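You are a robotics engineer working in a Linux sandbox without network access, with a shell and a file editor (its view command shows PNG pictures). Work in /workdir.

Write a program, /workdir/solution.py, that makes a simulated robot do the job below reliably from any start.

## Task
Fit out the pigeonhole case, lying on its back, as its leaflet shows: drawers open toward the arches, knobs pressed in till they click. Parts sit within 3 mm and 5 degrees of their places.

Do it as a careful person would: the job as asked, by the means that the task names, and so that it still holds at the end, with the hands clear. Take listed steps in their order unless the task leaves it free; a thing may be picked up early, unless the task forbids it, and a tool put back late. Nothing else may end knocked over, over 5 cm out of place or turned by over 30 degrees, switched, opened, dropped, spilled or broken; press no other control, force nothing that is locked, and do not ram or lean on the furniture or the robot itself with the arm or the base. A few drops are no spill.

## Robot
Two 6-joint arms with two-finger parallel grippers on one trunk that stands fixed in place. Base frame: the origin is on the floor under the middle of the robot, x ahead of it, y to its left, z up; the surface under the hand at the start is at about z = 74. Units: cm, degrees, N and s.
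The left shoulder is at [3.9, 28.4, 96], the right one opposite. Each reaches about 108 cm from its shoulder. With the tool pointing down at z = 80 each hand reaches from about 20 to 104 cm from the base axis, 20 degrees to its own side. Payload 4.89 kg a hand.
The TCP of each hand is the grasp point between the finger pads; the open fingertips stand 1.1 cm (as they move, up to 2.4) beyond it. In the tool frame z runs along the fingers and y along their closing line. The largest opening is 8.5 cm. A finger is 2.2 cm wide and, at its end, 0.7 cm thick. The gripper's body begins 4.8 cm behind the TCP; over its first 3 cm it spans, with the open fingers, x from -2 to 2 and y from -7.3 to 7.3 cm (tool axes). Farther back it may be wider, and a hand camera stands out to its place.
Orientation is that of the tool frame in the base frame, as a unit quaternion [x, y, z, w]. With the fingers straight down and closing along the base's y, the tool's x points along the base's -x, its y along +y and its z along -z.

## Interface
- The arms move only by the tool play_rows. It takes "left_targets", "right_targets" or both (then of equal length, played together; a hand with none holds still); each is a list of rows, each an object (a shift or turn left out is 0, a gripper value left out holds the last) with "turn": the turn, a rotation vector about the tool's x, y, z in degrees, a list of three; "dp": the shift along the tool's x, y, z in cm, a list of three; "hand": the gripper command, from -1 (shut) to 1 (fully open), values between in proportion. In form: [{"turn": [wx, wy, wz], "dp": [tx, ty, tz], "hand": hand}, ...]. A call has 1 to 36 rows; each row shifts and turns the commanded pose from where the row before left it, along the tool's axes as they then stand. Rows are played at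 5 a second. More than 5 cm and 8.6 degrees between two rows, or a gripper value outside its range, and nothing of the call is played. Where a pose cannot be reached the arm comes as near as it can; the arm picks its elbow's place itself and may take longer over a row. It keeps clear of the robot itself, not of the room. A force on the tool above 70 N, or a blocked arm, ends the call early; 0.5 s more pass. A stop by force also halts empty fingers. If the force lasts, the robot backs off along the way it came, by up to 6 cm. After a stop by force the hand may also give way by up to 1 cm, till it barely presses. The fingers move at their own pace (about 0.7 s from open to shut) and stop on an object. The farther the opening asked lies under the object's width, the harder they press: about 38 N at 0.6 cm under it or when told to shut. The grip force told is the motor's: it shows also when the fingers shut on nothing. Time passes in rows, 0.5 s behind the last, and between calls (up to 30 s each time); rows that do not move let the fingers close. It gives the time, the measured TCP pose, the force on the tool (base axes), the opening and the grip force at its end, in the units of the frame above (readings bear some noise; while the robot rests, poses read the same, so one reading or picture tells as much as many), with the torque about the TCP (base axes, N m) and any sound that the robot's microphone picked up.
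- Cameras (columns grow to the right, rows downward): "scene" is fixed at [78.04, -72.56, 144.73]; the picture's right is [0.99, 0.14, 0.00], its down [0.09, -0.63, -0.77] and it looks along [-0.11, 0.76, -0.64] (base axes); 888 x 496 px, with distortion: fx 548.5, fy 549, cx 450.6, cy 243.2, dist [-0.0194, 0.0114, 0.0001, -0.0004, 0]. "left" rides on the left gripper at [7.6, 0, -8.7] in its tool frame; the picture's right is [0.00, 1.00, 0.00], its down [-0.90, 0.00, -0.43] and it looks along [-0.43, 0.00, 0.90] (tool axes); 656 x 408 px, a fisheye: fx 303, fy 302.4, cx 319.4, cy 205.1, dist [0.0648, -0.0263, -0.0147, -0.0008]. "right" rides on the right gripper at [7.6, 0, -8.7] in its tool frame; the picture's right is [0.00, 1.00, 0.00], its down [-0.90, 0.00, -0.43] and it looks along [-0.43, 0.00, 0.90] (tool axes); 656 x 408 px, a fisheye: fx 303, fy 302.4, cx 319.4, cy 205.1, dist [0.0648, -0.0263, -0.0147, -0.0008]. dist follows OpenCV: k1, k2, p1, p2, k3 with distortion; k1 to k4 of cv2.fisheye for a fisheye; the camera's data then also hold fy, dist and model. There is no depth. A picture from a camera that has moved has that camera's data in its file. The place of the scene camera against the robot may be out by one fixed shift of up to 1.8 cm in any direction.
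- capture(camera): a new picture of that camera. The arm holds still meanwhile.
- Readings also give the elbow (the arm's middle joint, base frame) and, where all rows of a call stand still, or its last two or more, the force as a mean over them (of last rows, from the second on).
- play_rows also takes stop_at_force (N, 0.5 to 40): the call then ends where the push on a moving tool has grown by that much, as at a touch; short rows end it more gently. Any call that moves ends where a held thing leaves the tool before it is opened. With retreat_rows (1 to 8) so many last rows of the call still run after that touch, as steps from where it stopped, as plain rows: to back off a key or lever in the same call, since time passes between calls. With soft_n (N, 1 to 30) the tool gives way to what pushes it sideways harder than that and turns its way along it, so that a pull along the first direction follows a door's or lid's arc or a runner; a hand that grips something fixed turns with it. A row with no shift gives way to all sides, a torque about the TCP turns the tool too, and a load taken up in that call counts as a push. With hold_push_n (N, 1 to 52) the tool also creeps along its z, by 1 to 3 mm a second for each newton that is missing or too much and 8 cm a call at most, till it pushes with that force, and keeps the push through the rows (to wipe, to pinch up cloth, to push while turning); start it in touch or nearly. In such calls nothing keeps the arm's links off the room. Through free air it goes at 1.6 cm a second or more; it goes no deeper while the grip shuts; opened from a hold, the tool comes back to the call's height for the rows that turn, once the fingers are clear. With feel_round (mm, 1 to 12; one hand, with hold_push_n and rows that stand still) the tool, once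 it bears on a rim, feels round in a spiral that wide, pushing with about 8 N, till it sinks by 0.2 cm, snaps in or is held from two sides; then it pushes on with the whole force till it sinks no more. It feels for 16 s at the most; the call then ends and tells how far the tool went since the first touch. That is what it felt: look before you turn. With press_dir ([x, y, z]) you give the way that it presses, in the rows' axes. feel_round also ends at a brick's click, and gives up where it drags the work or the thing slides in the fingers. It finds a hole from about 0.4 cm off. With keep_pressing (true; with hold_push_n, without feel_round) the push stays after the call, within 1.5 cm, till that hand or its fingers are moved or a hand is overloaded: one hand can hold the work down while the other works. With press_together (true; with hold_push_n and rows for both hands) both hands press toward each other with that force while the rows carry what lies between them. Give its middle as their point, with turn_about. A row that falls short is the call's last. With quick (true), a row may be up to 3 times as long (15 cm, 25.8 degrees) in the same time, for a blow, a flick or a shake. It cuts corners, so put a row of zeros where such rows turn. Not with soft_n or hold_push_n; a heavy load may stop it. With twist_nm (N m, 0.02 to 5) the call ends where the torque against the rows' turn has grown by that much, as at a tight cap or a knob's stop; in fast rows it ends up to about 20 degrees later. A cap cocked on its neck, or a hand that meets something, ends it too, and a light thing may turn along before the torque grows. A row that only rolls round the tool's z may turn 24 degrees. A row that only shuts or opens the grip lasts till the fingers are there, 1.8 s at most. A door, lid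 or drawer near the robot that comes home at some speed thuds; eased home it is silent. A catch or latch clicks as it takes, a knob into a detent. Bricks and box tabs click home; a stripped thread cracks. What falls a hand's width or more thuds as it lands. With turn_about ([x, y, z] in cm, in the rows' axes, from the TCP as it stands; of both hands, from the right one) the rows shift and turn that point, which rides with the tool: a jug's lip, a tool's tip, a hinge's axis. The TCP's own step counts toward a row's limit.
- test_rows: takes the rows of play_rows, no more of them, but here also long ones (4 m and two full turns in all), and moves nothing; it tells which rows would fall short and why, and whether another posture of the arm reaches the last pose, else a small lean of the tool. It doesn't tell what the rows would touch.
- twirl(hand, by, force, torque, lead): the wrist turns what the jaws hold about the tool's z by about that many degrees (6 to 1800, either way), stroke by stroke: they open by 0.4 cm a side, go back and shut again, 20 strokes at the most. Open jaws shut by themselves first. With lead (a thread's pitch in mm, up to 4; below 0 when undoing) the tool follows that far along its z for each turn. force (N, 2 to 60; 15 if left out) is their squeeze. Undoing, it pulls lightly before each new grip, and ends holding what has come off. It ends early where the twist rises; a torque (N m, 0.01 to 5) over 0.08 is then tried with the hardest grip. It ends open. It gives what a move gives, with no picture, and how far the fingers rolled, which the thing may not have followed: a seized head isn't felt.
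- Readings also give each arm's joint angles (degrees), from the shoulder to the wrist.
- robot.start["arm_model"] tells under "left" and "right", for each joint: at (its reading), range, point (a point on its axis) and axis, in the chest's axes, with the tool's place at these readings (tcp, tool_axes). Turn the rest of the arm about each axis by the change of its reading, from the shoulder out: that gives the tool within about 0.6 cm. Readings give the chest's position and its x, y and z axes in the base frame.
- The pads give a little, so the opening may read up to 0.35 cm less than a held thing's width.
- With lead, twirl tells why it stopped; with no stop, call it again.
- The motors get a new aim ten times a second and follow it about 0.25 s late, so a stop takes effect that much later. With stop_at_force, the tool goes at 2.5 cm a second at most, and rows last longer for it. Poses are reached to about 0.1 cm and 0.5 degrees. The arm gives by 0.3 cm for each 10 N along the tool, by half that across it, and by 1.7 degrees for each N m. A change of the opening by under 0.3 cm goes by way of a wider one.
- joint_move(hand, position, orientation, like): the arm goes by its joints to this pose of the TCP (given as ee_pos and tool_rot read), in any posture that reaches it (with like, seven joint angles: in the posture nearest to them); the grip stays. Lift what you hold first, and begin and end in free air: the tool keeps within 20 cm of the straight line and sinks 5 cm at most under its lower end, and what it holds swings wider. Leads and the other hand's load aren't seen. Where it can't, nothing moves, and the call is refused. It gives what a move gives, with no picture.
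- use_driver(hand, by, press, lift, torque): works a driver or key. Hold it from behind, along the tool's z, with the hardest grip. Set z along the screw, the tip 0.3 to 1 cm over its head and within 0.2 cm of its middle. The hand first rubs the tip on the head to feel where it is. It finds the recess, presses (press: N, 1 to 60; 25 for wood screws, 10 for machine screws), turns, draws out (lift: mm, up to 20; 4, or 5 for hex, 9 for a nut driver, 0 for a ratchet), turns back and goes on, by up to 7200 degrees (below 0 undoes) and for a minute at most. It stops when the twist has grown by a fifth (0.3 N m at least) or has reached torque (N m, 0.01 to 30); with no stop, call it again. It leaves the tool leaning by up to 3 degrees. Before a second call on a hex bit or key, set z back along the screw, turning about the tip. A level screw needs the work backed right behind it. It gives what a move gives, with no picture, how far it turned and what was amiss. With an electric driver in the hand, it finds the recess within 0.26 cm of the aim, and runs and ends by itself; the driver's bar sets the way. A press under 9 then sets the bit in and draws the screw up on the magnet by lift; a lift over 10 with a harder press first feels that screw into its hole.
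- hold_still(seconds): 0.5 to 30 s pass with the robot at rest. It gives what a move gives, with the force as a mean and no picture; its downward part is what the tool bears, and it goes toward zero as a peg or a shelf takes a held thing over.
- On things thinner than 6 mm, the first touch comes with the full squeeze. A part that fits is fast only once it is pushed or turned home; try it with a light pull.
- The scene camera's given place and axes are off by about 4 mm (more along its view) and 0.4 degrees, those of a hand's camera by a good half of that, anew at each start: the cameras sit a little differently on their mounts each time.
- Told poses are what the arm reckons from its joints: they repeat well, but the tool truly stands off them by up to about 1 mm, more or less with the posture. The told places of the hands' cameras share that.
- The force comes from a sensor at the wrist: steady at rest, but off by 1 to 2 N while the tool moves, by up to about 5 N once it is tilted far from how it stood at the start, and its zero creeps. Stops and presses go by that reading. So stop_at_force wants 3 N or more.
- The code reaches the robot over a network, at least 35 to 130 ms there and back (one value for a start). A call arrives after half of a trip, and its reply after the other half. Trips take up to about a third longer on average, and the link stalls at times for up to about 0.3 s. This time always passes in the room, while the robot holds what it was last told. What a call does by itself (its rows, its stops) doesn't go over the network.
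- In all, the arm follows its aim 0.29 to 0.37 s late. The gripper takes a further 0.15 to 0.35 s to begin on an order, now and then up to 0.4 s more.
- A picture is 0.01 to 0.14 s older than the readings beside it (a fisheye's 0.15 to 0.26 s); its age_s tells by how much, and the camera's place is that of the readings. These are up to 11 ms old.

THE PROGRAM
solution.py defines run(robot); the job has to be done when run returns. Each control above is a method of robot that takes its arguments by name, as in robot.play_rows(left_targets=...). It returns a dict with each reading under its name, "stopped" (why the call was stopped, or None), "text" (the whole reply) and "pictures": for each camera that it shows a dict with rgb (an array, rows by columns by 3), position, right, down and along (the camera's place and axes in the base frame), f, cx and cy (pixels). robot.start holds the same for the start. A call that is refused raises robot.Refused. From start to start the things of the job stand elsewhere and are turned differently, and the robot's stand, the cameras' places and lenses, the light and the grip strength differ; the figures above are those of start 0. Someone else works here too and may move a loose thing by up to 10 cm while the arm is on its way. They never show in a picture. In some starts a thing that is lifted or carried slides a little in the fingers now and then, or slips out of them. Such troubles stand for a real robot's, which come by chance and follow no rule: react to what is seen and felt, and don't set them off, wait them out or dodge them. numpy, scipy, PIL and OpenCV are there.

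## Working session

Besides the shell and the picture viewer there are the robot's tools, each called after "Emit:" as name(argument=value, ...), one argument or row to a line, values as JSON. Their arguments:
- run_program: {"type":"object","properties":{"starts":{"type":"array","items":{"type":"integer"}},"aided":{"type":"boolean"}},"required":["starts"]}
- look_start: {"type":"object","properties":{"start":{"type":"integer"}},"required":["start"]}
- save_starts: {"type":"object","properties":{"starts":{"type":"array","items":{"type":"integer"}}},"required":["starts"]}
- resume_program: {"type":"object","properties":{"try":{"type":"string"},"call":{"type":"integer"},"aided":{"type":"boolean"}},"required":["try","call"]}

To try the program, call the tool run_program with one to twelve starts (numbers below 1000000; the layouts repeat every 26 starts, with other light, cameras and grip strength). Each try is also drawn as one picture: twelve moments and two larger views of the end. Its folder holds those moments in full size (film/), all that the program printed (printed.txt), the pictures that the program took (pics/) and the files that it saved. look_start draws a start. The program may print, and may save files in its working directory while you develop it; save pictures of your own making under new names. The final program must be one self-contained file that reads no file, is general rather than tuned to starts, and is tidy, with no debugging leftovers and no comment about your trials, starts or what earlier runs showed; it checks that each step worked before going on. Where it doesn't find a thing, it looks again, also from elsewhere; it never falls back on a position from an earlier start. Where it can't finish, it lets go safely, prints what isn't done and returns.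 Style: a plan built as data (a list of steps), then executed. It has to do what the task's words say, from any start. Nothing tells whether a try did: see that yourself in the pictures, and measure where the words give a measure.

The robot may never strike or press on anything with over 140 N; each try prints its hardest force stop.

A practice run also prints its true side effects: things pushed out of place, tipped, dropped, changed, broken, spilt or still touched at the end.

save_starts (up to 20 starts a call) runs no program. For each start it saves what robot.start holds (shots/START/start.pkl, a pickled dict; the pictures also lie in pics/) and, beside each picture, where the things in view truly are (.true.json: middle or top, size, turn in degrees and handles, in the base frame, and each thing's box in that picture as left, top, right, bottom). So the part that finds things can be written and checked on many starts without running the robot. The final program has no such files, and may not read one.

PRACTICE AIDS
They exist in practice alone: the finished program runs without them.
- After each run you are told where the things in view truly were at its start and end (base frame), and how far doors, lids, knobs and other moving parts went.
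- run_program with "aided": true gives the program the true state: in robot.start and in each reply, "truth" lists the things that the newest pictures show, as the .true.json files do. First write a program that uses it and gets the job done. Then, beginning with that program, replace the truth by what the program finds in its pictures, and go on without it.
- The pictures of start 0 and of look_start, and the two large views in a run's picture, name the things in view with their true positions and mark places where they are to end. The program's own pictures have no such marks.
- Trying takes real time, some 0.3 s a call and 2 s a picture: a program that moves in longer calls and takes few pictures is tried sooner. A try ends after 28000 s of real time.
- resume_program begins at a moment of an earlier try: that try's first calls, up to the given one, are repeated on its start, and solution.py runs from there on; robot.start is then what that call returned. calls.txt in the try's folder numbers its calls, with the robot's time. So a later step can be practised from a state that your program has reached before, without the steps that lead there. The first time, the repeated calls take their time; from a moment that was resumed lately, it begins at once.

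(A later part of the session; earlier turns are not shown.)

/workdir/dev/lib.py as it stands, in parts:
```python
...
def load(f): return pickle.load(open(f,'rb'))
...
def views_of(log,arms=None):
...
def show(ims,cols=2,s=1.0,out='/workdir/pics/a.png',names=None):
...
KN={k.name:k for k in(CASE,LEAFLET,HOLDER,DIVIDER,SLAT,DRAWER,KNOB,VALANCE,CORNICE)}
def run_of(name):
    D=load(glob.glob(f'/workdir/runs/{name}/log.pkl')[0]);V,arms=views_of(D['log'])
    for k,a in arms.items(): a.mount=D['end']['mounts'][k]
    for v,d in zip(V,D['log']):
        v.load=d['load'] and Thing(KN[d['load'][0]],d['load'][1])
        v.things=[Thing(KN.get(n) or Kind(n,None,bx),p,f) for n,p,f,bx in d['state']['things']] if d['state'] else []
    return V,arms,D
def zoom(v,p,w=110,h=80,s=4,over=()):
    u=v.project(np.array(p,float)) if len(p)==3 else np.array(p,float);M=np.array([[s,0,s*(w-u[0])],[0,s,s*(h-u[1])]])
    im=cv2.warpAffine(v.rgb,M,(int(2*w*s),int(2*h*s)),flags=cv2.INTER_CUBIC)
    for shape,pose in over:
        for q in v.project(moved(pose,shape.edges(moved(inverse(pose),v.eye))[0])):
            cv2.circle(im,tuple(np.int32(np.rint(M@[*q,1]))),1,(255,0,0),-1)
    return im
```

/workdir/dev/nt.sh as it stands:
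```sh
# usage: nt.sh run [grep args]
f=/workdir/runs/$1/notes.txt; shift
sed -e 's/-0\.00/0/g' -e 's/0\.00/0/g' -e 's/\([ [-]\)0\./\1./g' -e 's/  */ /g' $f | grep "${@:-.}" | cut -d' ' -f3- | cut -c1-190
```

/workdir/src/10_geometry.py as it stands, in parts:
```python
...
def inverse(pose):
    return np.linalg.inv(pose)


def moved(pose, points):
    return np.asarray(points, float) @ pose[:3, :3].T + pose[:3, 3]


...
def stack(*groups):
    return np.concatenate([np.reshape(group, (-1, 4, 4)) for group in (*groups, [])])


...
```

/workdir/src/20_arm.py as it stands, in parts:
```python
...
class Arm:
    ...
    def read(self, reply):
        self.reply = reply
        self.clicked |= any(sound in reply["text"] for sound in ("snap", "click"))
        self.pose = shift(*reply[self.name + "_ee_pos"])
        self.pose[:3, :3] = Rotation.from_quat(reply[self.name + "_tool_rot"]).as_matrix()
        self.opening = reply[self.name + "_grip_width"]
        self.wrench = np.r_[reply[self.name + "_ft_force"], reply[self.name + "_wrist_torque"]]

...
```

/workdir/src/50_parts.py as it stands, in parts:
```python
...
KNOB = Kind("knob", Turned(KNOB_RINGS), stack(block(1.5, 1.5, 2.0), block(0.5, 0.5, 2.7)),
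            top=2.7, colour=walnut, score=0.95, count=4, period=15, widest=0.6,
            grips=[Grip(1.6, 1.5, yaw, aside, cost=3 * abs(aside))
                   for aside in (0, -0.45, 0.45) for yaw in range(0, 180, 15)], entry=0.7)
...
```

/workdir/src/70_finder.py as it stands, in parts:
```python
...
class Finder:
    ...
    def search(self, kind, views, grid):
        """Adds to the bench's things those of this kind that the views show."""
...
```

View /workdir/pics/a.png

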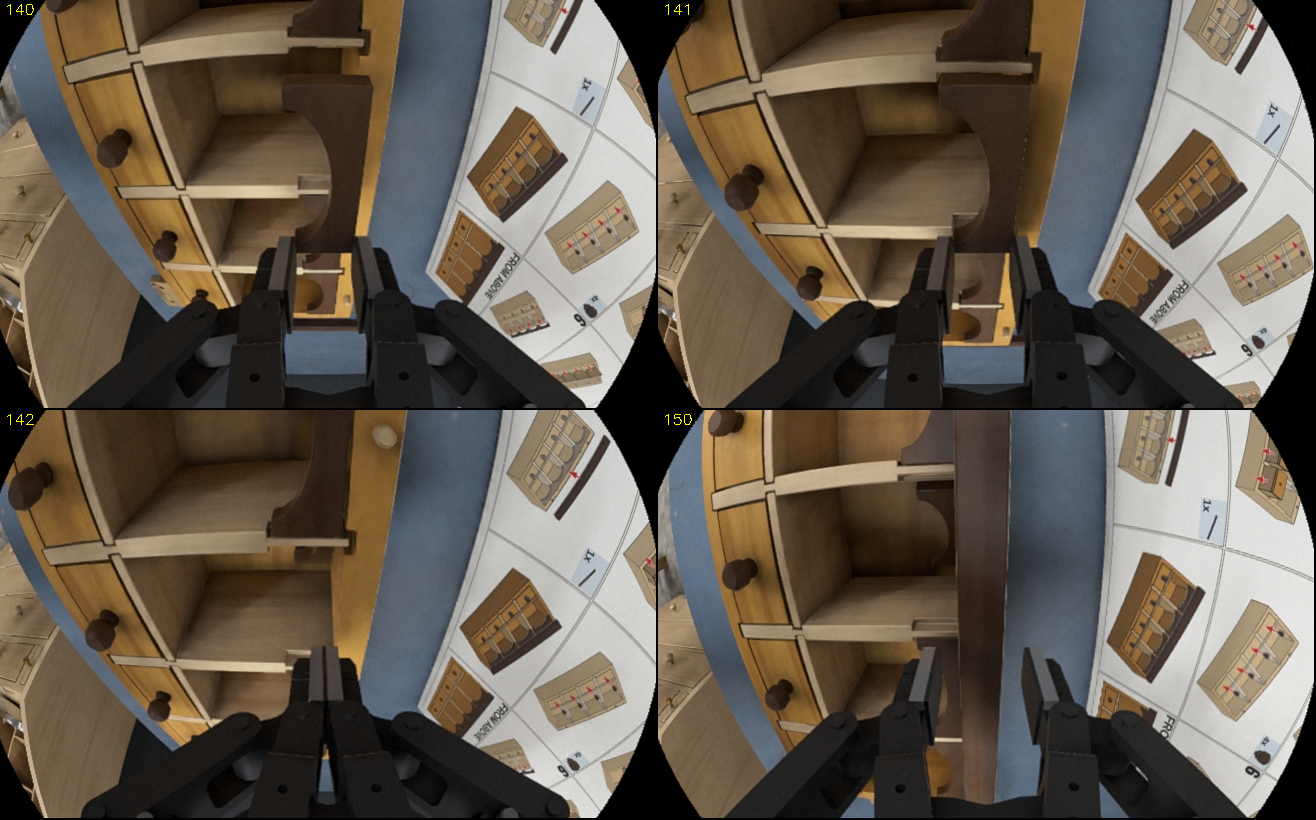

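```bash
cd /workdir; sh dev/nt.sh 018_start3 -E "move|rest|trouble|shut|placed" | cut -c1-120 | awk '/slat/{f=1} f' | awk '{ if ($2=="rest") {printf "%s(%s,%s,%s)%s ", $1,$3,$4,$5,$6} else print "\n" $0}' | head -40 | cut -c1-700
```

```text
v45 move slat -4.10 right [85.94 -10.29 82.90] G(0.6,0.0,0.0,0.0) 180 0 0

v48 shut .61 [.03 0 .01 0 .11 0] .88
v50(0,0,0)-.01 
v51 placed 0 False

v51 move slat 4.10 right [79.70 -16.49 82.90] G(0.6,0.0,0.0,0.0) 180 0 0

v54 shut .61 [-.06 0 -.03 0 -.07 0] .84
v56(0,0,0)-.03 
v57 placed 0 False

v57 move slat 12.30 right [82.81 -13.37 82.90] G(0.6,0.0,0.0,0.0) 180 0 0

v60 shut .61 [-.04 0 -.06 0 -.23 0] .82
v62(0,0,0)8.14 v63(0,0,0).45 v64(0,0,1).43 v65(0,0,-1).46 v66(0,1,0)8.71 v67(0,-1,0)8.73 v68(1,0,0)8.64 v69(-1,0,0)8.24 v70(0,1,1)8.58 v71(0,1,-1)8.61 v72(0,-1,1)8.59 v73(0,-1,-1)8.64 v74(1,0,1)8.54 v75(1,0,-1)8.53 v76(1,1,0)8.55 v77(1,-1,0)8.48 v78(-1,0,1)8.46 v79(-1,0,-1)8.44 v80(-1,1,0)8.34 v81(-1,-1,0)8.34 
v81 trouble the slat does not go in

v85 move slat 12.30 right [82.81 -13.40 82.90] G(0.6,0.0,0.0,0.0) 0 0 .30

v88 shut .61 [.06 0 -.04 0 .02 0] .55
v90(0,0,0)6.85 v91(0,0,0)8.04 v92(0,0,1)6.41 v93(0,0,-1)5.72 v94(0,1,0)5.73 v95(0,-1,0)5.08 v96(1,0,0)5.10 v97(-1,0,0)4.34 v98(0,1,1)4.47 v99(0,1,-1)4.29 v100(0,-1,1)4.30 v101(0,-1,-1)4.45 v102(1,0,1)4.29 v103(1,0,-1)4.33 v104(1,1,0)4.37 v105(1,-1,0)4.15 v106(-1,0,1)4.43 v107(-1,0,-1)4.27 v108(-1,1,0)4.38 v109(-1,-1,0)4.12 
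v109 trouble the slat does not go in

v113 move slat 12.30 right [82.38 -12.90 82.90] G(0.6,0.0,0.0,0.0) 180 -10 1.30

v116 shut .61 [0 0 .02 0 .13 0] .54
v118(0,0,0)6.06 v119(0,0,0)5.78 v120(0,0,1)8.44 v121(0,0,-1)5.78 v122(0,1,0)8.35 v123(0,-1,0)5.69 v124(1,0,0)4.80 v125(-1,0,0)4.71 v126(0,1,1)4.98 v127(0,1,-1)5.01 v128(0,-1,1)5.10 v129(0,-1,-1)5.00 v130(1,0,1)4.68 v131(1,0,-1)4.52 v132(1,1,0)4.25 v133(1,-1,0)4.49 v134(-1,0,1)5.07 v135(-1,0,-1)4.83 v136(-1,1,0)4.51 v137(-1,-1,0)4.99 
v137 trouble the slat does not go in

v141 move slat 12.30 right [82.60 -13.12 82.90] G(0.6,0.0,0.0,0.0) 0 -10 1.30

v144 shut .61 [-.06 0 .01 0 .18 0] .65
v146(0,0,0)5.85 v147(0,0,0)5.68 v148(0,0,1)5.08 v149(0,0,-1)3.97 v150(0,1,0)4.35 v151(0,-1,0)3.78 v152(1,0,0)5.07 v153(-1,0,0)4.21 v154(0,1,1)4.69 v155(0,1,-1)4.18 v156(0,-1,1)4.15 v157(0,-1,-1)4.30 v158(1,0,1)4.29 v159(1,0,-1)4.16 v160(1,1,0)4.30 v161(1,-1,0)4.05 v162(-1,0,1)4.29 v163(-1,0,-1)8.21 v164(-1,1,0)4.28 v165(-1,-1,0)4.04 
v165 trouble the slat does not go in

v169 move slat 12.30 right [82.58 -13.05 82.90] G(0.6,0.0,0.0,0.0) 180 10 1.30

v172 shut .61 [.04 0 .02 0 -.27 0] .67
```

```bash
cd /workdir; sh dev/nt.sh 018_start15 -v -E "xxx" | cut -c1-170 | head -90
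```

```text
v26 move divider -8.20 right [52.22 19.60 82.90] G(1.0,90,0,0.0) -90 0 0
v27 pick .89 .90 [.05 .03 0 0 0 .45]
v28 pick .77 .70 [-.01 .03 0 0 0 .02]
v29 held .81 [-.02 .02 -.03 -.25 0 0]
v29 shut .99 [0 0 .01 0 -.04 0] .81
v30 held .62 [-.04 .03 -.03 -.13 0 0]
v30 case .97 [-.04 .01 0 0 0 -.02]
v31 held .65 [-.04 .04 -.02 -.25 0 0]
v31 case .96 [0 .02 0 0 0 .02]
v31 feel [.05 .02 8.85 .24 -.22 .09] [0 0 0] [0 0 0]
v31 feel [.07 -.05 8.71 -.32 -.36 .09] [.70 .60 .30] [-.06 .09 -.01]
v31 feel [.07 -.05 8.72 -.32 -.36 .09] [.80 .60 .70] [-.06 .11 -.01]
v31 feel [.04 .03 8.60 -.32 -.36 .09] [1.00 .40 .10] [-.04 .14 -.01]
v31 feel [.04 .03 8.60 -.32 -.36 .09] [1.20 .60 .60] [-.07 .17 .01]
v31 feel [.04 .03 8.60 -.32 -.36 .09] [1.10 .50 .90] [-.05 .15 .01]
v31 shake
v31 feel [.03 .03 8.56 -.32 -.36 -.17] [.50 .50 .40] [-.05 .07 -.01]
v31 feel [.03 .03 8.56 -.32 -.36 -.17] [.30 .60 .10] [-.05 .05 -.02]
v31 feel [.02 .03 8.45 -.32 -.36 -.17] [.20 .70 .30] [-.06 .03 -.01]
v31 feel [.02 .03 8.43 -.32 -.36 -.17] [.20 .90 .50] [-.09 .03 -.01]
v31 feel [.04 .06 8.33 -.32 -.36 -.17] [.70 .90 .50] [-.11 .10 0]
v31 feel [.04 .06 8.30 -.32 -.36 -.17] [.80 .60 .80] [-.07 .10 -.01]
v31 feel [.03 .05 8.27 -.32 -.36 -.17] [.70 .70 .40] [-.08 .08 -.01]
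v31 feel [.03 .05 8.22 -.32 -.36 -.17] [.80 .70 .60] [-.08 .10 -.01]
v31 feel [.02 .04 8.19 -.32 -.36 -.17] [.70 .60 .70] [-.07 .11 0]
v31 feel [.02 .04 8.14 -.32 -.36 -.17] [.80 .70 .40] [-.09 .12 0]
v31 feel [.03 .05 8.14 -.32 -.36 -.17] [.80 .90 .60] [-.12 .12 0]
v31 feel [.04 .04 8.11 -.32 -.36 -.17] [.50 1.00 .70] [-.13 .08 0]
v31 shake
v31 feel [.01 .06 8.08 -.28 -.26 -.17] [.40 .90 .70] [-.11 .06 -.02]
v31 feel [.01 .06 8.08 -.28 -.26 -.17] [.70 1.00 .40] [-.12 .09 -.02]
v31 feel [0 .07 8.08 -.28 -.26 -.17] [.60 .90 .60] [-.12 .09 -.02]
v31 rest 0 0 0 8.08
v32 held .63 [-.03 .03 -.02 -.19 0 0]
v32 case .96 [.03 -.01 0 0 0 .04]
v32 feel [.03 -.11 8.80 -.25 .26 .16] [0 0 0] [0 0 0]
v32 feel [.02 .10 8.69 .49 -.05 .16] [-.10 -.70 .40] [.10 0 -.01]
v32 feel [-.03 -.03 8.61 -.25 .26 -.35] [-1.20 -.30 .30] [.04 -.17 -.02]
v32 feel [-.03 -.03 8.62 -.25 .26 -.35] [-1.00 0 .10] [0 -.13 -.01]
v32 feel [-.10 -.03 8.55 -.25 .26 -.35] [-1.20 -.40 .20] [.05 -.18 0]
v32 feel [-.10 -.03 8.56 -.25 .26 -.35] [-1.10 -.40 .30] [.05 -.16 0]
v32 feel [-.10 -.03 8.53 -.25 .26 -.35] [-1.00 -.70 .80] [.08 -.15 0]
v32 shake
v32 feel [-.13 -.03 8.47 -.25 .26 -.35] [-.80 -.10 .60] [0 -.13 .01]
v32 feel [-.13 -.03 8.47 -.25 .26 -.35] [-.60 -.30 .20] [.04 -.11 .01]
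v32 feel [-.09 -.02 8.38 -.15 .21 -.35] [-.30 -.70 1.10] [.03 -.20 0]
v32 feel [-.08 -.02 8.38 -.19 .11 -.35] [-.20 -.30 1.30] [-.03 -.21 -.01]
v32 feel [-.09 -.02 8.38 -.15 .21 -.35] [0 -.50 1.40] [-.01 -.17 -.01]
v32 shake
v32 feel [-.07 -.04 8.35 -.13 -.04 -.20] [-.10 -1.30 1.70] [.04 -.19 .02]
v32 feel [-.08 -.06 8.35 -.23 0 -.20] [-.30 -1.30 1.40] [.06 -.22 0]
v32 feel [-.07 -.05 8.35 -.23 0 -.20] [-.30 -1.60 1.40] [.09 -.22 0]
v32 rest 0 0 0 8.35
v33 held .61 [-.04 .02 -.02 .24 0 0]
v33 case .95 [.02 .02 0 0 0 .08]
v33 feel [-.04 -.03 8.79 -.32 -.03 -.01] [0 0 0] [0 0 0]
v33 feel [-.04 -.03 8.67 -.32 -.03 -.01] [-.10 .30 .90] [-.04 -.01 0]
v33 feel [.05 .08 8.59 .24 .11 -.01] [.20 .50 1.00] [-.07 .02 -.01]
v33 feel [-.01 .04 8.53 .24 .11 -.01] [.50 1.30 .80] [-.18 .07 -.01]
v33 feel [-.01 .04 8.53 .24 .11 -.01] [.80 1.10 .60] [-.14 .10 -.01]
v33 feel [-.01 .04 8.54 .24 .11 -.01] [.60 1.10 1.10] [-.16 .08 0]
v33 shake
v33 feel [.06 0 8.51 .06 -.32 .10] [0 .90 .80] [-.13 .09 -.02]
v33 feel [.06 0 8.51 .06 -.32 .10] [.30 .90 .70] [-.13 .12 -.02]
v33 feel [.06 0 8.51 .06 -.32 .10] [.20 .90 .80] [-.15 .10 -.01]
v33 shake
v33 feel [.01 0 8.49 -.05 -.27 .10] [-.20 .60 .60] [-.10 .04 .01]
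v33 feel [.01 0 8.48 -.05 -.27 .10] [-.40 .90 .60] [-.16 .01 0]
v33 feel [.01 0 8.48 -.05 -.27 .10] [.10 .40 3.40] [-.12 .09 0]
v33 rest 0 0 1 8.48
v34 held .69 [-.03 .03 -.02 -.13 0 0]
v34 case .96 [-.05 -.01 0 0 0 -.06]
v34 feel [0 .03 8.80 .25 -.17 -.09] [0 0 0] [0 0 0]
v34 feel [0 -.01 8.67 -.45 .23 -.09] [0 .20 .60] [-.03 0 -.01]
v34 feel [.04 .05 8.59 .25 -.17 .38] [-.10 0 .20] [-.01 -.01 -.01]
v34 feel [-.01 -.01 8.51 -.13 .11 .12] [1.00 -.50 1.40] [-.15 -.14 .11]
v34 feel [-.03 -.01 8.51 -.09 .21 .12] [1.40 -.60 1.10] [-.14 -.11 .13]
v34 feel [.01 -.03 8.47 -.28 .04 -.24] [1.30 -.30 2.60] [-.20 -.03 .11]
v34 feel [.03 -.02 8.44 -.18 0 -.09] [.60 -.30 2.80] [-.23 .07 .06]
v34 feel [.03 -.01 8.44 -.07 -.04 -.09] [.40 -.50 2.50] [-.21 .04 .08]
v34 shake
v34 feel [.03 -.02 8.44 -.11 -.15 -.24] [.40 -.20 1.00] [-.13 -.03 .04]
v34 feel [.04 -.02 8.44 -.11 -.15 -.24] [.60 -.30 3.50] [-.11 .06 .05]
v34 feel [.04 -.02 8.44 -.11 -.15 -.24] [.30 0 3.40] [-.13 .01 .05]
v34 feel [.04 -.02 8.44 -.11 -.15 -.24] [.80 -.50 3.30] [-.05 .08 .03]
v34 shake
v34 feel [.07 .02 8.43 .25 -.17 -.09] [.20 -.10 3.80] [-.02 -.15 .08]
v34 feel [.07 .02 8.43 .25 -.17 .02] [.30 -.10 3.30] [-.03 -.13 .07]
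v34 feel [.07 .02 8.43 .25 -.17 .02] [.20 -.40 3.70] [-.01 -.15 .07]
v34 rest 0 0 -1 8.43
```

```bash
cd /workdir; sh dev/nt.sh 018_start3 -E "^[0-9]+s c[0-9]+ v(5[89]|6[0-7]) " | grep -v "feel" | cut -c1-150; sh dev/nt.sh 018_start3 -E "^[0-9]+s c[0-9]+ v(6[23]) " | grep -E "feel|shake" | cut -c1-150
```

```text
v58 pick .84 .84 [.03 0 0 0 0 -1.13]
v59 pick .75 .75 [-.01 -.02 0 0 0 .35]
v60 held .82 [.02 -.02 .01 0 -.01 0]
v60 shut .61 [-.04 0 -.06 0 -.23 0] .82
v61 held .96 [.02 -.03 0 0 0 0]
v61 case .97 [-.01 .01 0 0 0 .01]
v61 divider .93 8.21 -.24
v62 held .80 [-.02 -.03 0 0 .98 0]
v62 case .92 [.02 .03 0 0 0 .02]
v62 divider .95 8.21 -.25
v62 shake
v62 shake
v62 rest 0 0 0 8.14
v63 held .91 [-.08 -.03 0 0 .74 0]
v63 case .90 [.01 -.01 0 0 0 .01]
v63 divider .96 8.24 -.26
v63 shake
v63 shake
v63 rest 0 0 0 .45
v64 held .80 [-.07 -.03 0 0 .61 0]
v64 case .97 [-.01 .01 0 0 0 .04]
v64 divider .89 8.22 -.23
v64 shake
v64 shake
v64 rest 0 0 1 .43
v65 held .87 [-.19 0 -.02 0 -.68 0]
v65 case .95 [-.01 .04 0 0 0 .30]
v65 divider .89 8.23 -.27
v65 shake
v65 shake
v65 rest 0 0 -1 .46
v66 held .83 [-.08 -.02 -.01 0 1.07 0]
v66 case .96 [.01 -.23 0 0 0 -.97]
v66 divider .94 8.18 -.16
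v66 shake
v66 shake
v66 rest 0 1 0 8.71
v67 held .96 [-.03 -.02 .01 0 -.74 0]
v67 case .96 [-.01 .01 0 0 0 -.07]
v67 divider .80 8.20 -.10
v67 shake
v67 shake
v67 rest 0 -1 0 8.73
v62 feel [-.07 .02 8.80 .12 .23 -.45] [0 0 0] [0 0 0]
v62 feel [-.08 .03 8.68 .21 .29 .06] [.50 -.20 -.50] [.01 .06 -.01]
v62 feel [0 0 8.60 -.19 -.18 .06] [.80 -.90 -.10] [.09 .09 .02]
v62 feel [0 0 8.61 -.19 -.18 .06] [.60 -.70 0] [.06 .07 .02]
v62 feel [.10 -.08 8.48 -.19 -.18 .06] [.60 -.80 -.80] [.09 .08 .01]
v62 feel [.10 -.08 8.47 -.19 -.18 .06] [.30 -.60 -.30] [.06 .03 .01]
v62 feel [.08 -.11 8.38 -.19 -.18 .06] [.30 -.60 .70] [.10 .07 .01]
v62 feel [.08 -.11 8.38 -.19 -.18 .06] [0 -.20 .80] [.05 .03 .01]
v62 feel [.04 -.11 8.35 -.19 -.18 .06] [-.10 .40 2.50] [.05 .06 -.01]
v62 feel [.04 -.08 8.35 -.25 -.08 .06] [-1.20 .50 3.60] [.07 .16 -.02]
v62 feel [.03 -.06 8.34 -.19 -.18 .06] [-.20 .60 3.30] [-.02 .11 -.01]
v62 shake
v62 feel [-.07 -.03 8.24 -.04 .28 .06] [-1.10 1.40 .70] [.24 .20 -.02]
v62 feel [-.07 -.03 8.24 -.09 .13 .06] [.40 -.40 .10] [.23 .16 -.01]
v62 feel [.04 .03 8.38 -.09 -.13 .06] [.80 -.60 -.40] [.03 .10 0]
v62 feel [.01 .03 8.35 -.09 -.13 .06] [.40 -.20 1.60] [.04 .08 -.01]
v62 feel [.01 .03 8.34 -.09 -.13 .06] [.30 -.30 1.60] [.10 .11 -.01]
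v62 feel [0 .03 8.34 -.09 -.13 .06] [.10 -.40 2.30] [.08 .08 -.01]
v62 feel [0 .02 8.33 -.09 -.13 .06] [.30 -.30 2.70] [.06 .10 -.01]
v62 shake
v62 feel [.02 -.05 8.13 -.25 -.08 .06] [.10 .20 -.50] [.08 .10 -.02]
v62 feel [.02 -.06 8.14 -.25 -.08 .06] [.50 .20 -.20] [.08 .15 -.02]
v62 feel [.02 -.06 8.14 -.25 -.08 .06] [.40 .20 -.10] [.08 .14 -.02]
v63 feel [-.01 0 8.76 -.15 -.01 -.03] [0 0 0] [0 0 0]
v63 feel [-.01 .02 8.74 .06 -.16 -.03] [.30 .70 2.40] [-.01 0 .01]
v63 feel [-.02 .01 8.72 .01 -.06 -.03] [1.00 .40 .90] [.08 -.06 .05]
v63 feel [-.05 .04 8.63 .11 0 -.03] [1.00 1.00 .50] [0 .04 .03]
v63 feel [-.01 .04 8.55 -.09 .15 -.19] [-1.20 1.70 1.50] [-.01 .11 .01]
v63 feel [-.02 .04 8.45 -.04 .05 -.19] [.10 1.30 .70] [.01 .05 0]
v63 feel [-.02 .05 8.35 .01 -.06 -.03] [.50 .70 1.00] [.03 -.04 0]
v63 feel [-.02 .05 8.34 .01 -.06 -.03] [.50 .60 .90] [.03 -.03 -.01]
v63 feel [-.03 .03 8.24 .11 0 -.03] [.90 .80 .40] [.02 -.02 .01]
v63 feel [-.02 .06 8.14 .11 0 -.03] [1.00 .50 .40] [.05 -.02 0]
v63 feel [-.01 .05 8.06 -.10 .15 -.13] [-.80 1.10 1.20] [.03 .15 -.02]
v63 feel [-.01 .05 8.05 -.10 .15 -.13] [-1.20 1.10 1.20] [.05 .09 -.02]
v63 feel [-.04 .03 7.96 -.04 .05 -.03] [.60 .80 .20] [.05 .07 0]
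v63 feel [-.01 .05 5.43 .01 -.06 -.03] [.80 1.60 1.00] [-.12 .06 0]
v63 feel [-.05 .04 2.90 .11 0 -.03] [1.30 .90 .50] [-.04 .02 .03]
v63 feel [-.01 .04 .49 .01 .20 -.19] [-3.20 0 3.00] [.08 .06 -.08]
v63 feel [0 .05 .48 .16 .15 -.18] [-1.10 -.20 4.40] [.10 .11 -.07]
v63 feel [0 .05 .48 .16 .15 -.18] [-.80 -.20 4.40] [.11 .14 -.06]
v63 feel [0 .06 .47 .16 .15 -.18] [-1.00 -.50 6.20] [.12 .18 -.06]
v63 shake
v63 feel [-.01 .05 .47 .01 -.06 -.29] [-1.40 -.90 6.30] [.18 .06 -.07]
v63 feel [-.01 .05 .47 .11 0 -.44] [1.10 -.30 5.80] [.04 .04 .01]
v63 feel [-.01 .05 .47 .11 0 -.44] [.90 0 5.40] [.02 .02 .01]
v63 shake
v63 feel [-.07 .07 .46 .11 0 -.54] [-.40 2.10 5.00] [-.09 .05 -.01]
v63 feel [-.07 .08 .46 .11 0 -.54] [-1.70 0 5.30] [-.03 -.03 -.04]
v63 feel [-.06 .09 .45 .12 0 -.65] [-2.30 -.20 7.50] [-.08 -.01 -.06]
```

```bash
cd /workdir; sh dev/nt.sh 018_start15 -v -E "feel|shake|case |divider 0" | cut -c1-170 | tail -n +14| head -70
```

```text
v34 rest 0 0 -1 8.43
v35 held .76 [-.01 .02 -.03 -.09 0 0]
v35 rest 0 1 0 -.06
v36 placed 0 False
v37 pick .88 .89 [.06 .13 0 0 0 .23]
v38 pick .77 .70 [0 -.06 0 0 0 -.13]
v39 held .79 [.01 .05 -.02 -.37 0 0]
v39 shut .99 [.02 0 .01 0 0 0] .79
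v40 held .70 [-.03 .03 -.03 -.05 0 0]
v41 held .70 [-.03 .04 -.02 -.12 0 0]
v41 rest 0 0 0 .01
v42 placed 0 False
v42 move divider 8.20 right [45.39 26.39 82.90] G(1.0,90,0,0.0) -90 0 0
v43 pick .93 .93 [.07 .09 0 0 0 .02]
v44 pick .87 .72 [-.01 .01 0 0 0 .02]
v45 held .82 [-.01 0 -.02 -.34 0 0]
v45 shut .99 [-.03 0 -.09 0 .17 0] .82
v46 held .60 [-.01 -.02 -.01 -.30 0 0]
v47 held .69 [.02 -.03 -.02 -.12 0 0]
v47 rest 0 0 0 .60
v48 held .68 [.02 -.05 -.01 -.14 0 0]
v48 rest 0 0 0 .56
v49 held .63 [0 -.02 -.01 -.48 0 0]
v49 rest 0 0 1 8.58
v50 held .68 [.01 -.02 -.01 -.44 0 0]
v50 rest 0 0 -1 8.18
v51 held .64 [.03 .07 -.01 -2.37 0 0]
v51 rest 0 1 0 8.17
v52 held .69 [0 .06 -.01 -2.56 0 0]
v52 rest 0 -1 0 3.07
v53 held 0 [0 0 0 0 0 0]
v53 > play_rows ['stop_at_force'] stopped in row 3 (right hand): F
v53 > play_rows ['stop_at_force'] stopped in row 4 (right hand): F
v53 > play_rows ['stop_at_force'] stopped in row 4 (right hand): F
v53 > play_rows ['stop_at_force'] stopped in row 4 (right hand): F
v53 > play_rows ['stop_at_force'] stopped in row 3 (right hand): F
v53 > play_rows ['stop_at_force'] stopped in row 4 (right hand): F
v53 > play_rows ['stop_at_force'] stopped in row 4 (right hand): F
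v53 > play_rows ['stop_at_force'] stopped in row 4 (right hand): F
v53 > play_rows ['stop_at_force'] stopped in row 4 (right hand): F
v53 > play_rows ['stop_at_force'] stopped in row 4 (right hand): F
v53 > play_rows ['stop_at_force'] stopped in row 4 (right hand): F
v53 > play_rows ['stop_at_force'] stopped in row 4 (right hand): F
v53 > play_rows ['stop_at_force'] stopped in row 4 (right hand): F
v53 > play_rows ['stop_at_force'] stopped in row 4 (right hand): F
v53 > play_rows ['stop_at_force'] stopped in row 4 (right hand): F
v53 > play_rows ['stop_at_force'] stopped in row 4 (right hand): F
v53 > play_rows ['stop_at_force'] stopped in row 4 (right hand): F
v53 > play_rows ['stop_at_force'] stopped in row 4 (right hand): F
v53 > play_rows ['stop_at_force'] stopped in row 4 (right hand): F
v53 > play_rows ['stop_at_force'] stopped in row 4 (right hand): F
v53 > play_rows ['stop_at_force'] stopped in row 4 (right hand): F
v53 > play_rows ['stop_at_force'] stopped in row 4 (right hand): F
v53 > play_rows ['stop_at_force'] stopped in row 4 (right hand): F
v53 > play_rows ['stop_at_force'] stopped in row 4 (right hand): F
v53 > play_rows ['stop_at_force'] stopped in row 4 (right hand): F
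v53 > play_rows ['stop_at_force'] stopped in row 4 (right hand): F
v53 > play_rows ['stop_at_force'] stopped in row 4 (right hand): F
v53 > play_rows ['stop_at_force'] stopped in row 4 (right hand): F
v53 > play_rows ['stop_at_force'] stopped in row 4 (right hand): F
v53 > play_rows ['stop_at_force'] stopped in row 4 (right hand): F
v53 > play_rows ['stop_at_force'] stopped in row 4 (right hand): F
v53 > play_rows ['stop_at_force'] stopped in row 4 (right hand): F
v53 > play_rows ['stop_at_force'] stopped in row 4 (right hand): F
v53 > play_rows ['stop_at_force'] stopped in row 4 (right hand): F
v53 > play_rows ['stop_at_force'] stopped in row 4 (right hand): F
v53 > play_rows ['stop_at_force'] stopped in row 4 (right hand): F
v53 > play_rows ['stop_at_force'] stopped in row 4 (right hand): F
v53 > play_rows ['stop_at_force'] stopped in row 4 (right hand): F
v53 > play_rows ['stop_at_force'] stopped in row 4 (right hand): F
```

```bash
cd /workdir; export OMP_NUM_THREADS=1; sh dev/nt.sh 018_start15 -E "^[0-9]+s c[0-9]+ v(47) " | grep -E "feel|shake|case" | cut -c1-150; cat > dev/t31.py <<'E'
exec(open('/workdir/dev/lib.py').read())
ims=[];names=[]
for r,ids in(('018_start3',(60,62,63,66)),('018_start15',(45,47,48,50,51,53))):
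    V,arms,D=run_of(r)
    for i in ids:
        v=V[i];ims.append(zoom(v,(320,170),150,150,1.3,[(v.load.kind.shape,v.hand@v.load.pose)]));names.append(f'{r[4:]} {i}')
show(ims,4,names=names)
E
python dev/t31.py
```

```text
v47 case .89 [.03 0 0 0 0 0]
v47 feel [-.01 0 8.75 .15 -.04 -.17] [0 0 0] [0 0 0]
v47 feel [-.01 -.02 8.75 0 -.11 -.17] [-.10 .30 .10] [-.03 0 .01]
v47 feel [.03 .01 8.61 .21 -.19 .19] [-.50 1.00 .10] [.03 .15 -.11]
v47 feel [.02 0 8.59 .09 .11 .09] [-.50 .50 -.60] [.09 .04 -.09]
v47 feel [.01 -.01 8.46 -.02 .15 .09] [-.90 .10 -.60] [.18 .07 -.06]
v47 feel [-.01 -.03 8.45 .04 0 .04] [.30 -.50 -.30] [.12 -.04 -.11]
v47 feel [-.03 -.02 8.33 .03 .26 .09] [-.80 .40 -.60] [.08 .04 -.08]
v47 feel [-.02 -.04 8.33 -.12 .19 .09] [-.50 .60 -.80] [.07 .07 -.08]
v47 feel [0 -.05 8.21 -.12 .19 .09] [-.70 .90 -1.00] [.07 .10 -.07]
v47 feel [-.02 -.03 8.11 .04 0 .04] [.10 .20 -.90] [-.06 -.08 -.09]
v47 feel [-.01 -.03 8.02 .09 .11 .09] [-.10 .70 -1.50] [.01 .12 -.10]
v47 feel [-.02 .04 7.92 .11 -.15 -.17] [1.20 .80 -1.00] [-.05 .06 .10]
v47 feel [.02 .02 5.40 -.11 -.06 -.17] [2.10 .30 -.30] [-.09 .08 .01]
v47 feel [.03 -.06 2.96 -.17 .09 -.17] [1.80 -1.40 .50] [.02 .09 .02]
v47 feel [.02 -.01 .65 -.06 .04 -.17] [.20 -1.50 4.30] [-.02 .10 .01]
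v47 feel [.02 -.01 .65 -.06 .04 -.17] [.30 -1.00 5.10] [-.07 .10 .01]
v47 feel [.02 -.01 .65 -.06 .04 -.17] [0 -1.60 6.90] [-.03 .16 .03]
v47 shake
v47 feel [.02 .02 .63 .04 0 -.06] [.40 -2.00 6.90] [.08 .13 -.01]
v47 feel [.01 .02 .63 .09 .11 -.06] [2.10 .90 5.80] [0 .21 -.04]
v47 feel [.01 .02 .63 .09 .11 -.06] [.50 -1.90 7.20] [.09 .17 -.03]
v47 shake
v47 feel [.02 0 .60 .30 .02 -.06] [-1.70 -.70 5.60] [.09 .05 0]
v47 feel [.01 .01 .60 .30 .02 -.06] [0 -1.10 7.20] [.05 .06 0]
v47 feel [.02 -.01 .60 .15 -.04 -.06] [.30 -.90 7.30] [-.01 .13 -.01]
```

View /workdir/pics/a.png

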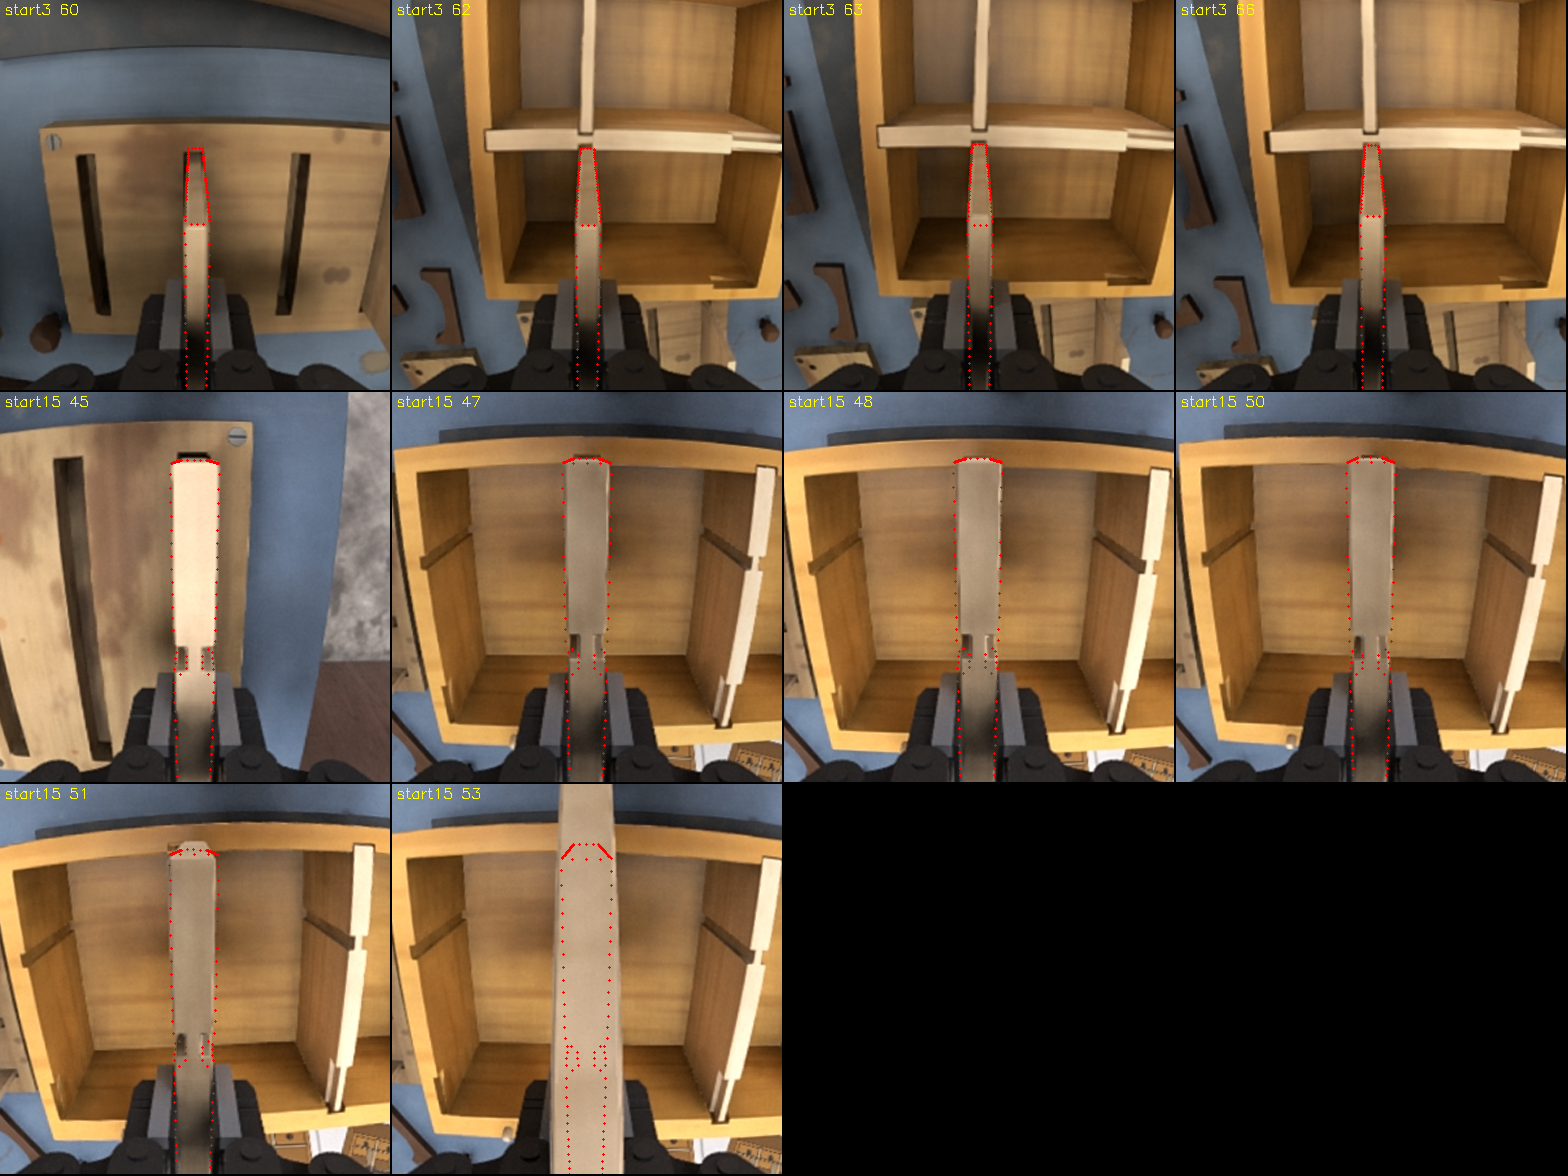

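```bash
cd /workdir; export OMP_NUM_THREADS=1; cat > dev/t32.py <<'E'
exec(open('/workdir/dev/lib.py').read())
for r in sys.argv[1:]:
    D=load(f'/workdir/runs/{r}/log.pkl');last=None;print(r)
    for i,d in enumerate(D['log']):
        if not d['load'] or not d['truth']: last=None;continue
        k=KN[d['load'][0]];P=d['hand']@d['load'][1];c=moved(P,(0,0,-k.height/2))
        T=[t for t in d['truth'] if np.linalg.norm(np.array(t['centre'])-c)<3 and k.name in t['name']] 
        if not T: continue
        t=T[0]
        if i==45 and r==sys.argv[1]: print(t)
        loc=moved(inverse(d['hand']),np.array(t['centre']));ft=t['foot_top_z'];ext=ft[1]-ft[0]-k.height
        if last is not None and (np.linalg.norm(loc-last[0])>.2 or abs(ext-last[1])>.2): print('  ',i,k.name,d['tag'][:22],'slid',loc-last[0],'ext %.2f'%ext,'t=%d'%d['time'])
        last=(loc,ext)
E
python dev/t32.py 018_start15 018_start3 018_start0 018_start1 018_start6 018_start9 | cut -c1-400 | head -60
```

```text
018_start15
{'name': 'grooved divider', 'centre': [45.5, 26.4, 78.6], 'size': [1.0, 14.6, 8.5], 'yaw': -45.0, 'tilt': 0, 'foot_top_z': [74.4, 82.9]}
   46 divider insert/fit_in/work slid [0.07 0.01 0.6 ] ext 0.00 t=505
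   47 divider insert/fit_in/work slid [ 0.02 -0.02 -0.05] ext 0.20 t=508
   48 divider insert/fit_in/work slid [-0.08  0.03 -0.03] ext 0.00 t=558
   51 divider insert/fit_in/work slid [ 0.05  0.01 -0.06] ext 0.70 t=663
   52 divider insert/fit_in/work slid [ 0.11 -0.03  0.06] ext 0.10 t=698
   53 divider insert/fit_in/work slid [ 1.33  0.07 -1.5 ] ext 8.10 t=742
   54 divider insert/fit_in/work slid [ 0.11 -0.04 -0.48] ext 8.40 t=850
018_start3
   63 slat insert/fit_in/work slid [0.06 0.   0.51] ext 0.10 t=650
   67 slat insert/fit_in/work slid [-0.04 -0.02 -0.07] ext 0.40 t=836
   69 slat insert/fit_in/work slid [-0.02 -0.02 -0.09] ext 0.60 t=890
   72 slat insert/fit_in/work slid [-0.01  0.02 -0.04] ext 0.50 t=986
   75 slat insert/fit_in/work slid [ 0.   -0.07 -0.05] ext 0.80 t=1074
   91 slat insert/fit_in/work slid [ 0.01  0.04 -0.03] ext 1.80 t=1499
   93 slat insert/fit_in/work slid [ 0.07 -0.03 -0.13] ext 2.20 t=1639
   94 slat insert/fit_in/work slid [ 0.01 -0.01 -0.32] ext 2.90 t=1739
   96 slat insert/fit_in/work slid [ 0.09  0.06 -0.23] ext 2.90 t=1947
   119 slat insert/fit_in/work slid [ 0.28  0.06 -0.62] ext 2.40 t=3600
   122 slat insert/fit_in/work slid [-0.01  0.06 -0.18] ext 2.60 t=3777
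   124 slat insert/fit_in/work slid [ 0.06 -0.04 -0.14] ext 2.80 t=3908
   125 slat insert/fit_in/work slid [ 0.03  0.04 -0.42] ext 2.90 t=4012
   126 slat insert/fit_in/work slid [-0.01 -0.1  -0.25] ext 2.90 t=4119
   147 slat insert/fit_in/work slid [ 0.27  0.03 -0.65] ext 2.80 t=5587
   149 slat insert/fit_in/work slid [-0.1  -0.05 -0.42] ext 3.00 t=5734
   150 slat insert/fit_in/work slid [-0.06  0.06 -0.46] ext 2.70 t=5837
   152 slat insert/fit_in/work slid [0.03 0.02 0.42] ext 2.80 t=6047
   176 slat insert/fit_in/work slid [ 0.15  0.04 -0.02] ext 1.50 t=7745
   177 slat insert/fit_in/work slid [ 0.07 -0.02 -0.07] ext 1.70 t=7847
   178 slat insert/fit_in/work slid [ 0.13 -0.01 -0.04] ext 2.20 t=7949
   180 slat insert/fit_in/work slid [ 0.11 -0.   -0.14] ext 2.80 t=8156
   181 slat insert/fit_in/work slid [ 0.18  0.03 -0.12] ext 2.90 t=8260
   201 slat insert/fit_in/work slid [ 0.71 -0.04  2.31] ext 0.40 t=9724
   203 slat insert/fit_in/work slid [-0.01 -0.01 -0.06] ext 0.50 t=9753
   204 slat insert/fit_in/work slid [-0.01 -0.09 -0.01] ext 0.70 t=9780
018_start0
018_start1
   32 divider insert/fit_in/work slid [ 0.   -0.02  0.03] ext 0.40 t=224
   85 drawer insert/fit_in/work slid [ 0.01  0.12 -0.17] ext 0.00 t=918
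018_start6
018_start9
```

```bash
cd /workdir; export OMP_NUM_THREADS=1; cat > dev/t33.py <<'E'
import re,numpy as np,sys
np.set_printoptions(precision=3,suppress=True,linewidth=170)
E=dict(divider=8.5,slat=8.5,drawer=8.5,knob=.7,valance=.9,cornice=.8)
for r in sys.argv[1:]:
    rows=[];kind=None
    for l in open(f'/workdir/runs/{r}/notes.txt'):
        w=l.split()
        if w[3:4]==['move']: kind=w[4];lean=float(w[-2]);n=0
        if w[3:4]==['rest']: n+=1
        if w[3:4]==['feel'] and abs(lean)<1 and n==0:
            v=np.array(re.findall(r'-?\d+\.\d+',l),float)
            if v[2]>E[kind]+.06 and np.any(v[6:]): rows.append(v[6:])
    A=np.array(rows);F=A[:,:3];T=A[:,3:]
    X=np.r_[-F[:,1],F[:,0]];Y=np.r_[T[:,0],T[:,1]]
    res=Y-.14*X
    print(r,len(A),'F sd',F.std(0),'Fmean',F.mean(0),'T sd',T.std(0),'slope',X@Y/(X@X),Y@Y/(X@Y),'resid',res.std(),np.median(abs(res))*1.48)
E
python dev/t33.py 018_start15 018_start3 018_start0 018_start1 018_start6 018_start9; grep -n -m3 -A12 "play_rows" runs/018_start6/calls.txt | cut -c1-200 | head -20
```

```text
018_start15 10 F sd [0.628 0.369 0.397] Fmean [0.37 0.4  0.3 ] T sd [0.053 0.062 0.042] slope 0.0818621523579202 0.21491875923190543 resid 0.06521686898341564 0.020720000000000002
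018_start3 16 F sd [0.358 0.506 0.447] Fmean [ 0.269 -0.069  0.156] T sd [0.07  0.052 0.015] slope 0.13563685636856365 0.14615384615384616 resid 0.018141694897390377 0.02072
018_start0 28 F sd [0.367 0.318 0.301] Fmean [ 0.007 -0.071  0.104] T sd [0.05  0.055 0.011] slope 0.14733727810650887 0.15953815261044174 resid 0.014908864299264298 0.0148
018_start1 33 F sd [0.274 0.335 0.3  ] Fmean [-0.112 -0.015 -0.018] T sd [0.045 0.038 0.012] slope 0.13 0.14347319347319346 resid 0.01359215054632008 0.011840000000000005
018_start6 46 F sd [0.376 0.251 0.274] Fmean [-0.013 -0.078  0.07 ] T sd [0.04  0.053 0.01 ] slope 0.14070247933884303 0.14904552129221732 resid 0.010750741830473004 0.01184
018_start9 48 F sd [0.432 0.487 0.6  ] Fmean [-0.246  0.075  0.219] T sd [0.069 0.065 0.008] slope 0.1448936170212766 0.14707782672540384 resid 0.00906420003211658 0.008880000000000008
1:1 1.7 s play_rows
2:2 3.2 s play_rows
3:3 8.9 s play_rows
4-4 12.8 s play_rows
5-5 14.1 s play_rows
6-6 19.0 s play_rows
7-7 20.1 s hold_still
8-8 20.2 s capture
9-9 24.2 s play_rows
10-10 25.2 s hold_still
11-11 25.3 s capture
12-12 29.5 s play_rows
13-13 30.6 s hold_still
14-14 30.6 s capture
15-15 34.4 s play_rows
```

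```bash
cd /workdir; export OMP_NUM_THREADS=1; cat > dev/t34.py <<'E'
# collect in-hand views into one file
exec(open('/workdir/dev/lib.py').read())
import re
out=[]
for r in sys.argv[1:]:
    D=load(f'/workdir/runs/{r}/log.pkl');G={}
    for l in open(f'/workdir/runs/{r}/notes.txt'):
        w=l.split()
        if w[3:4]==['move']: G[int(w[2][1:])]=[float(x) for x in re.search(r'G\((.*?)\)',l).group(1).split(',')]
    n=0
    for i,d in enumerate(D['log']):
        if not d['load']: continue
        if d['tag'].startswith('pick'): seat=d['load'][1];n=0;first=i
        n+=1
        if n>14: continue
        k=KN[d['load'][0]];g=G[max(j for j in G if j<i)]
        gi=[j for j,x in enumerate(k.grips) if np.allclose([x.width,x.yaw,x.aside,x.slew],g)][0]
        c=moved(d['hand']@seat,(0,0,-k.height/2))
        T=[t for t in d['truth'] or [] if np.linalg.norm(np.array(t['centre'])-c)<3 and k.name in t['name']]
        out.append(dict(d,run=r,i=i,seat=seat,grip=gi,n=n,true=T[0] if T else None,truth=None,mount=d['mount'],first=first))
pickle.dump(out,open('/workdir/dev/held.pkl','wb'));print(len(out))
E
python dev/t34.py 018_start15 018_start3 018_start0 018_start1 018_start6 018_start9
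cat > dev/t35.py <<'E'
exec(open('/workdir/dev/lib.py').read())
H=load('/workdir/dev/held.pkl')
def view_of(d):
    V,arms=views_of([d]);v=V[0]
    v.others=stack(*[p@(KN[n].boxes if n in KN else bx) for n,p,f,bx in d['state']['things']]);return v
ims=[];names=[]
seen=set()
for d in H:
    k=KN[d['load'][0]];key=(k.name,d['grip'] if k is not KNOB else 0,round(d['hand'][2,0]*3))
    if d['n']==3 and key not in seen and d['run'] in('018_start0','018_start1','018_start9'):
        seen.add(key);v=view_of(d);ims.append(zoom(v,(320,170),130,150,1.1,[(k.shape,v.hand@d['seat'])]));names.append(f"{d['run'][4:]} {d['i']}")
show(ims[:15],5,names=names);print(len(ims))
E
python dev/t35.py
```

```text
365
15
```

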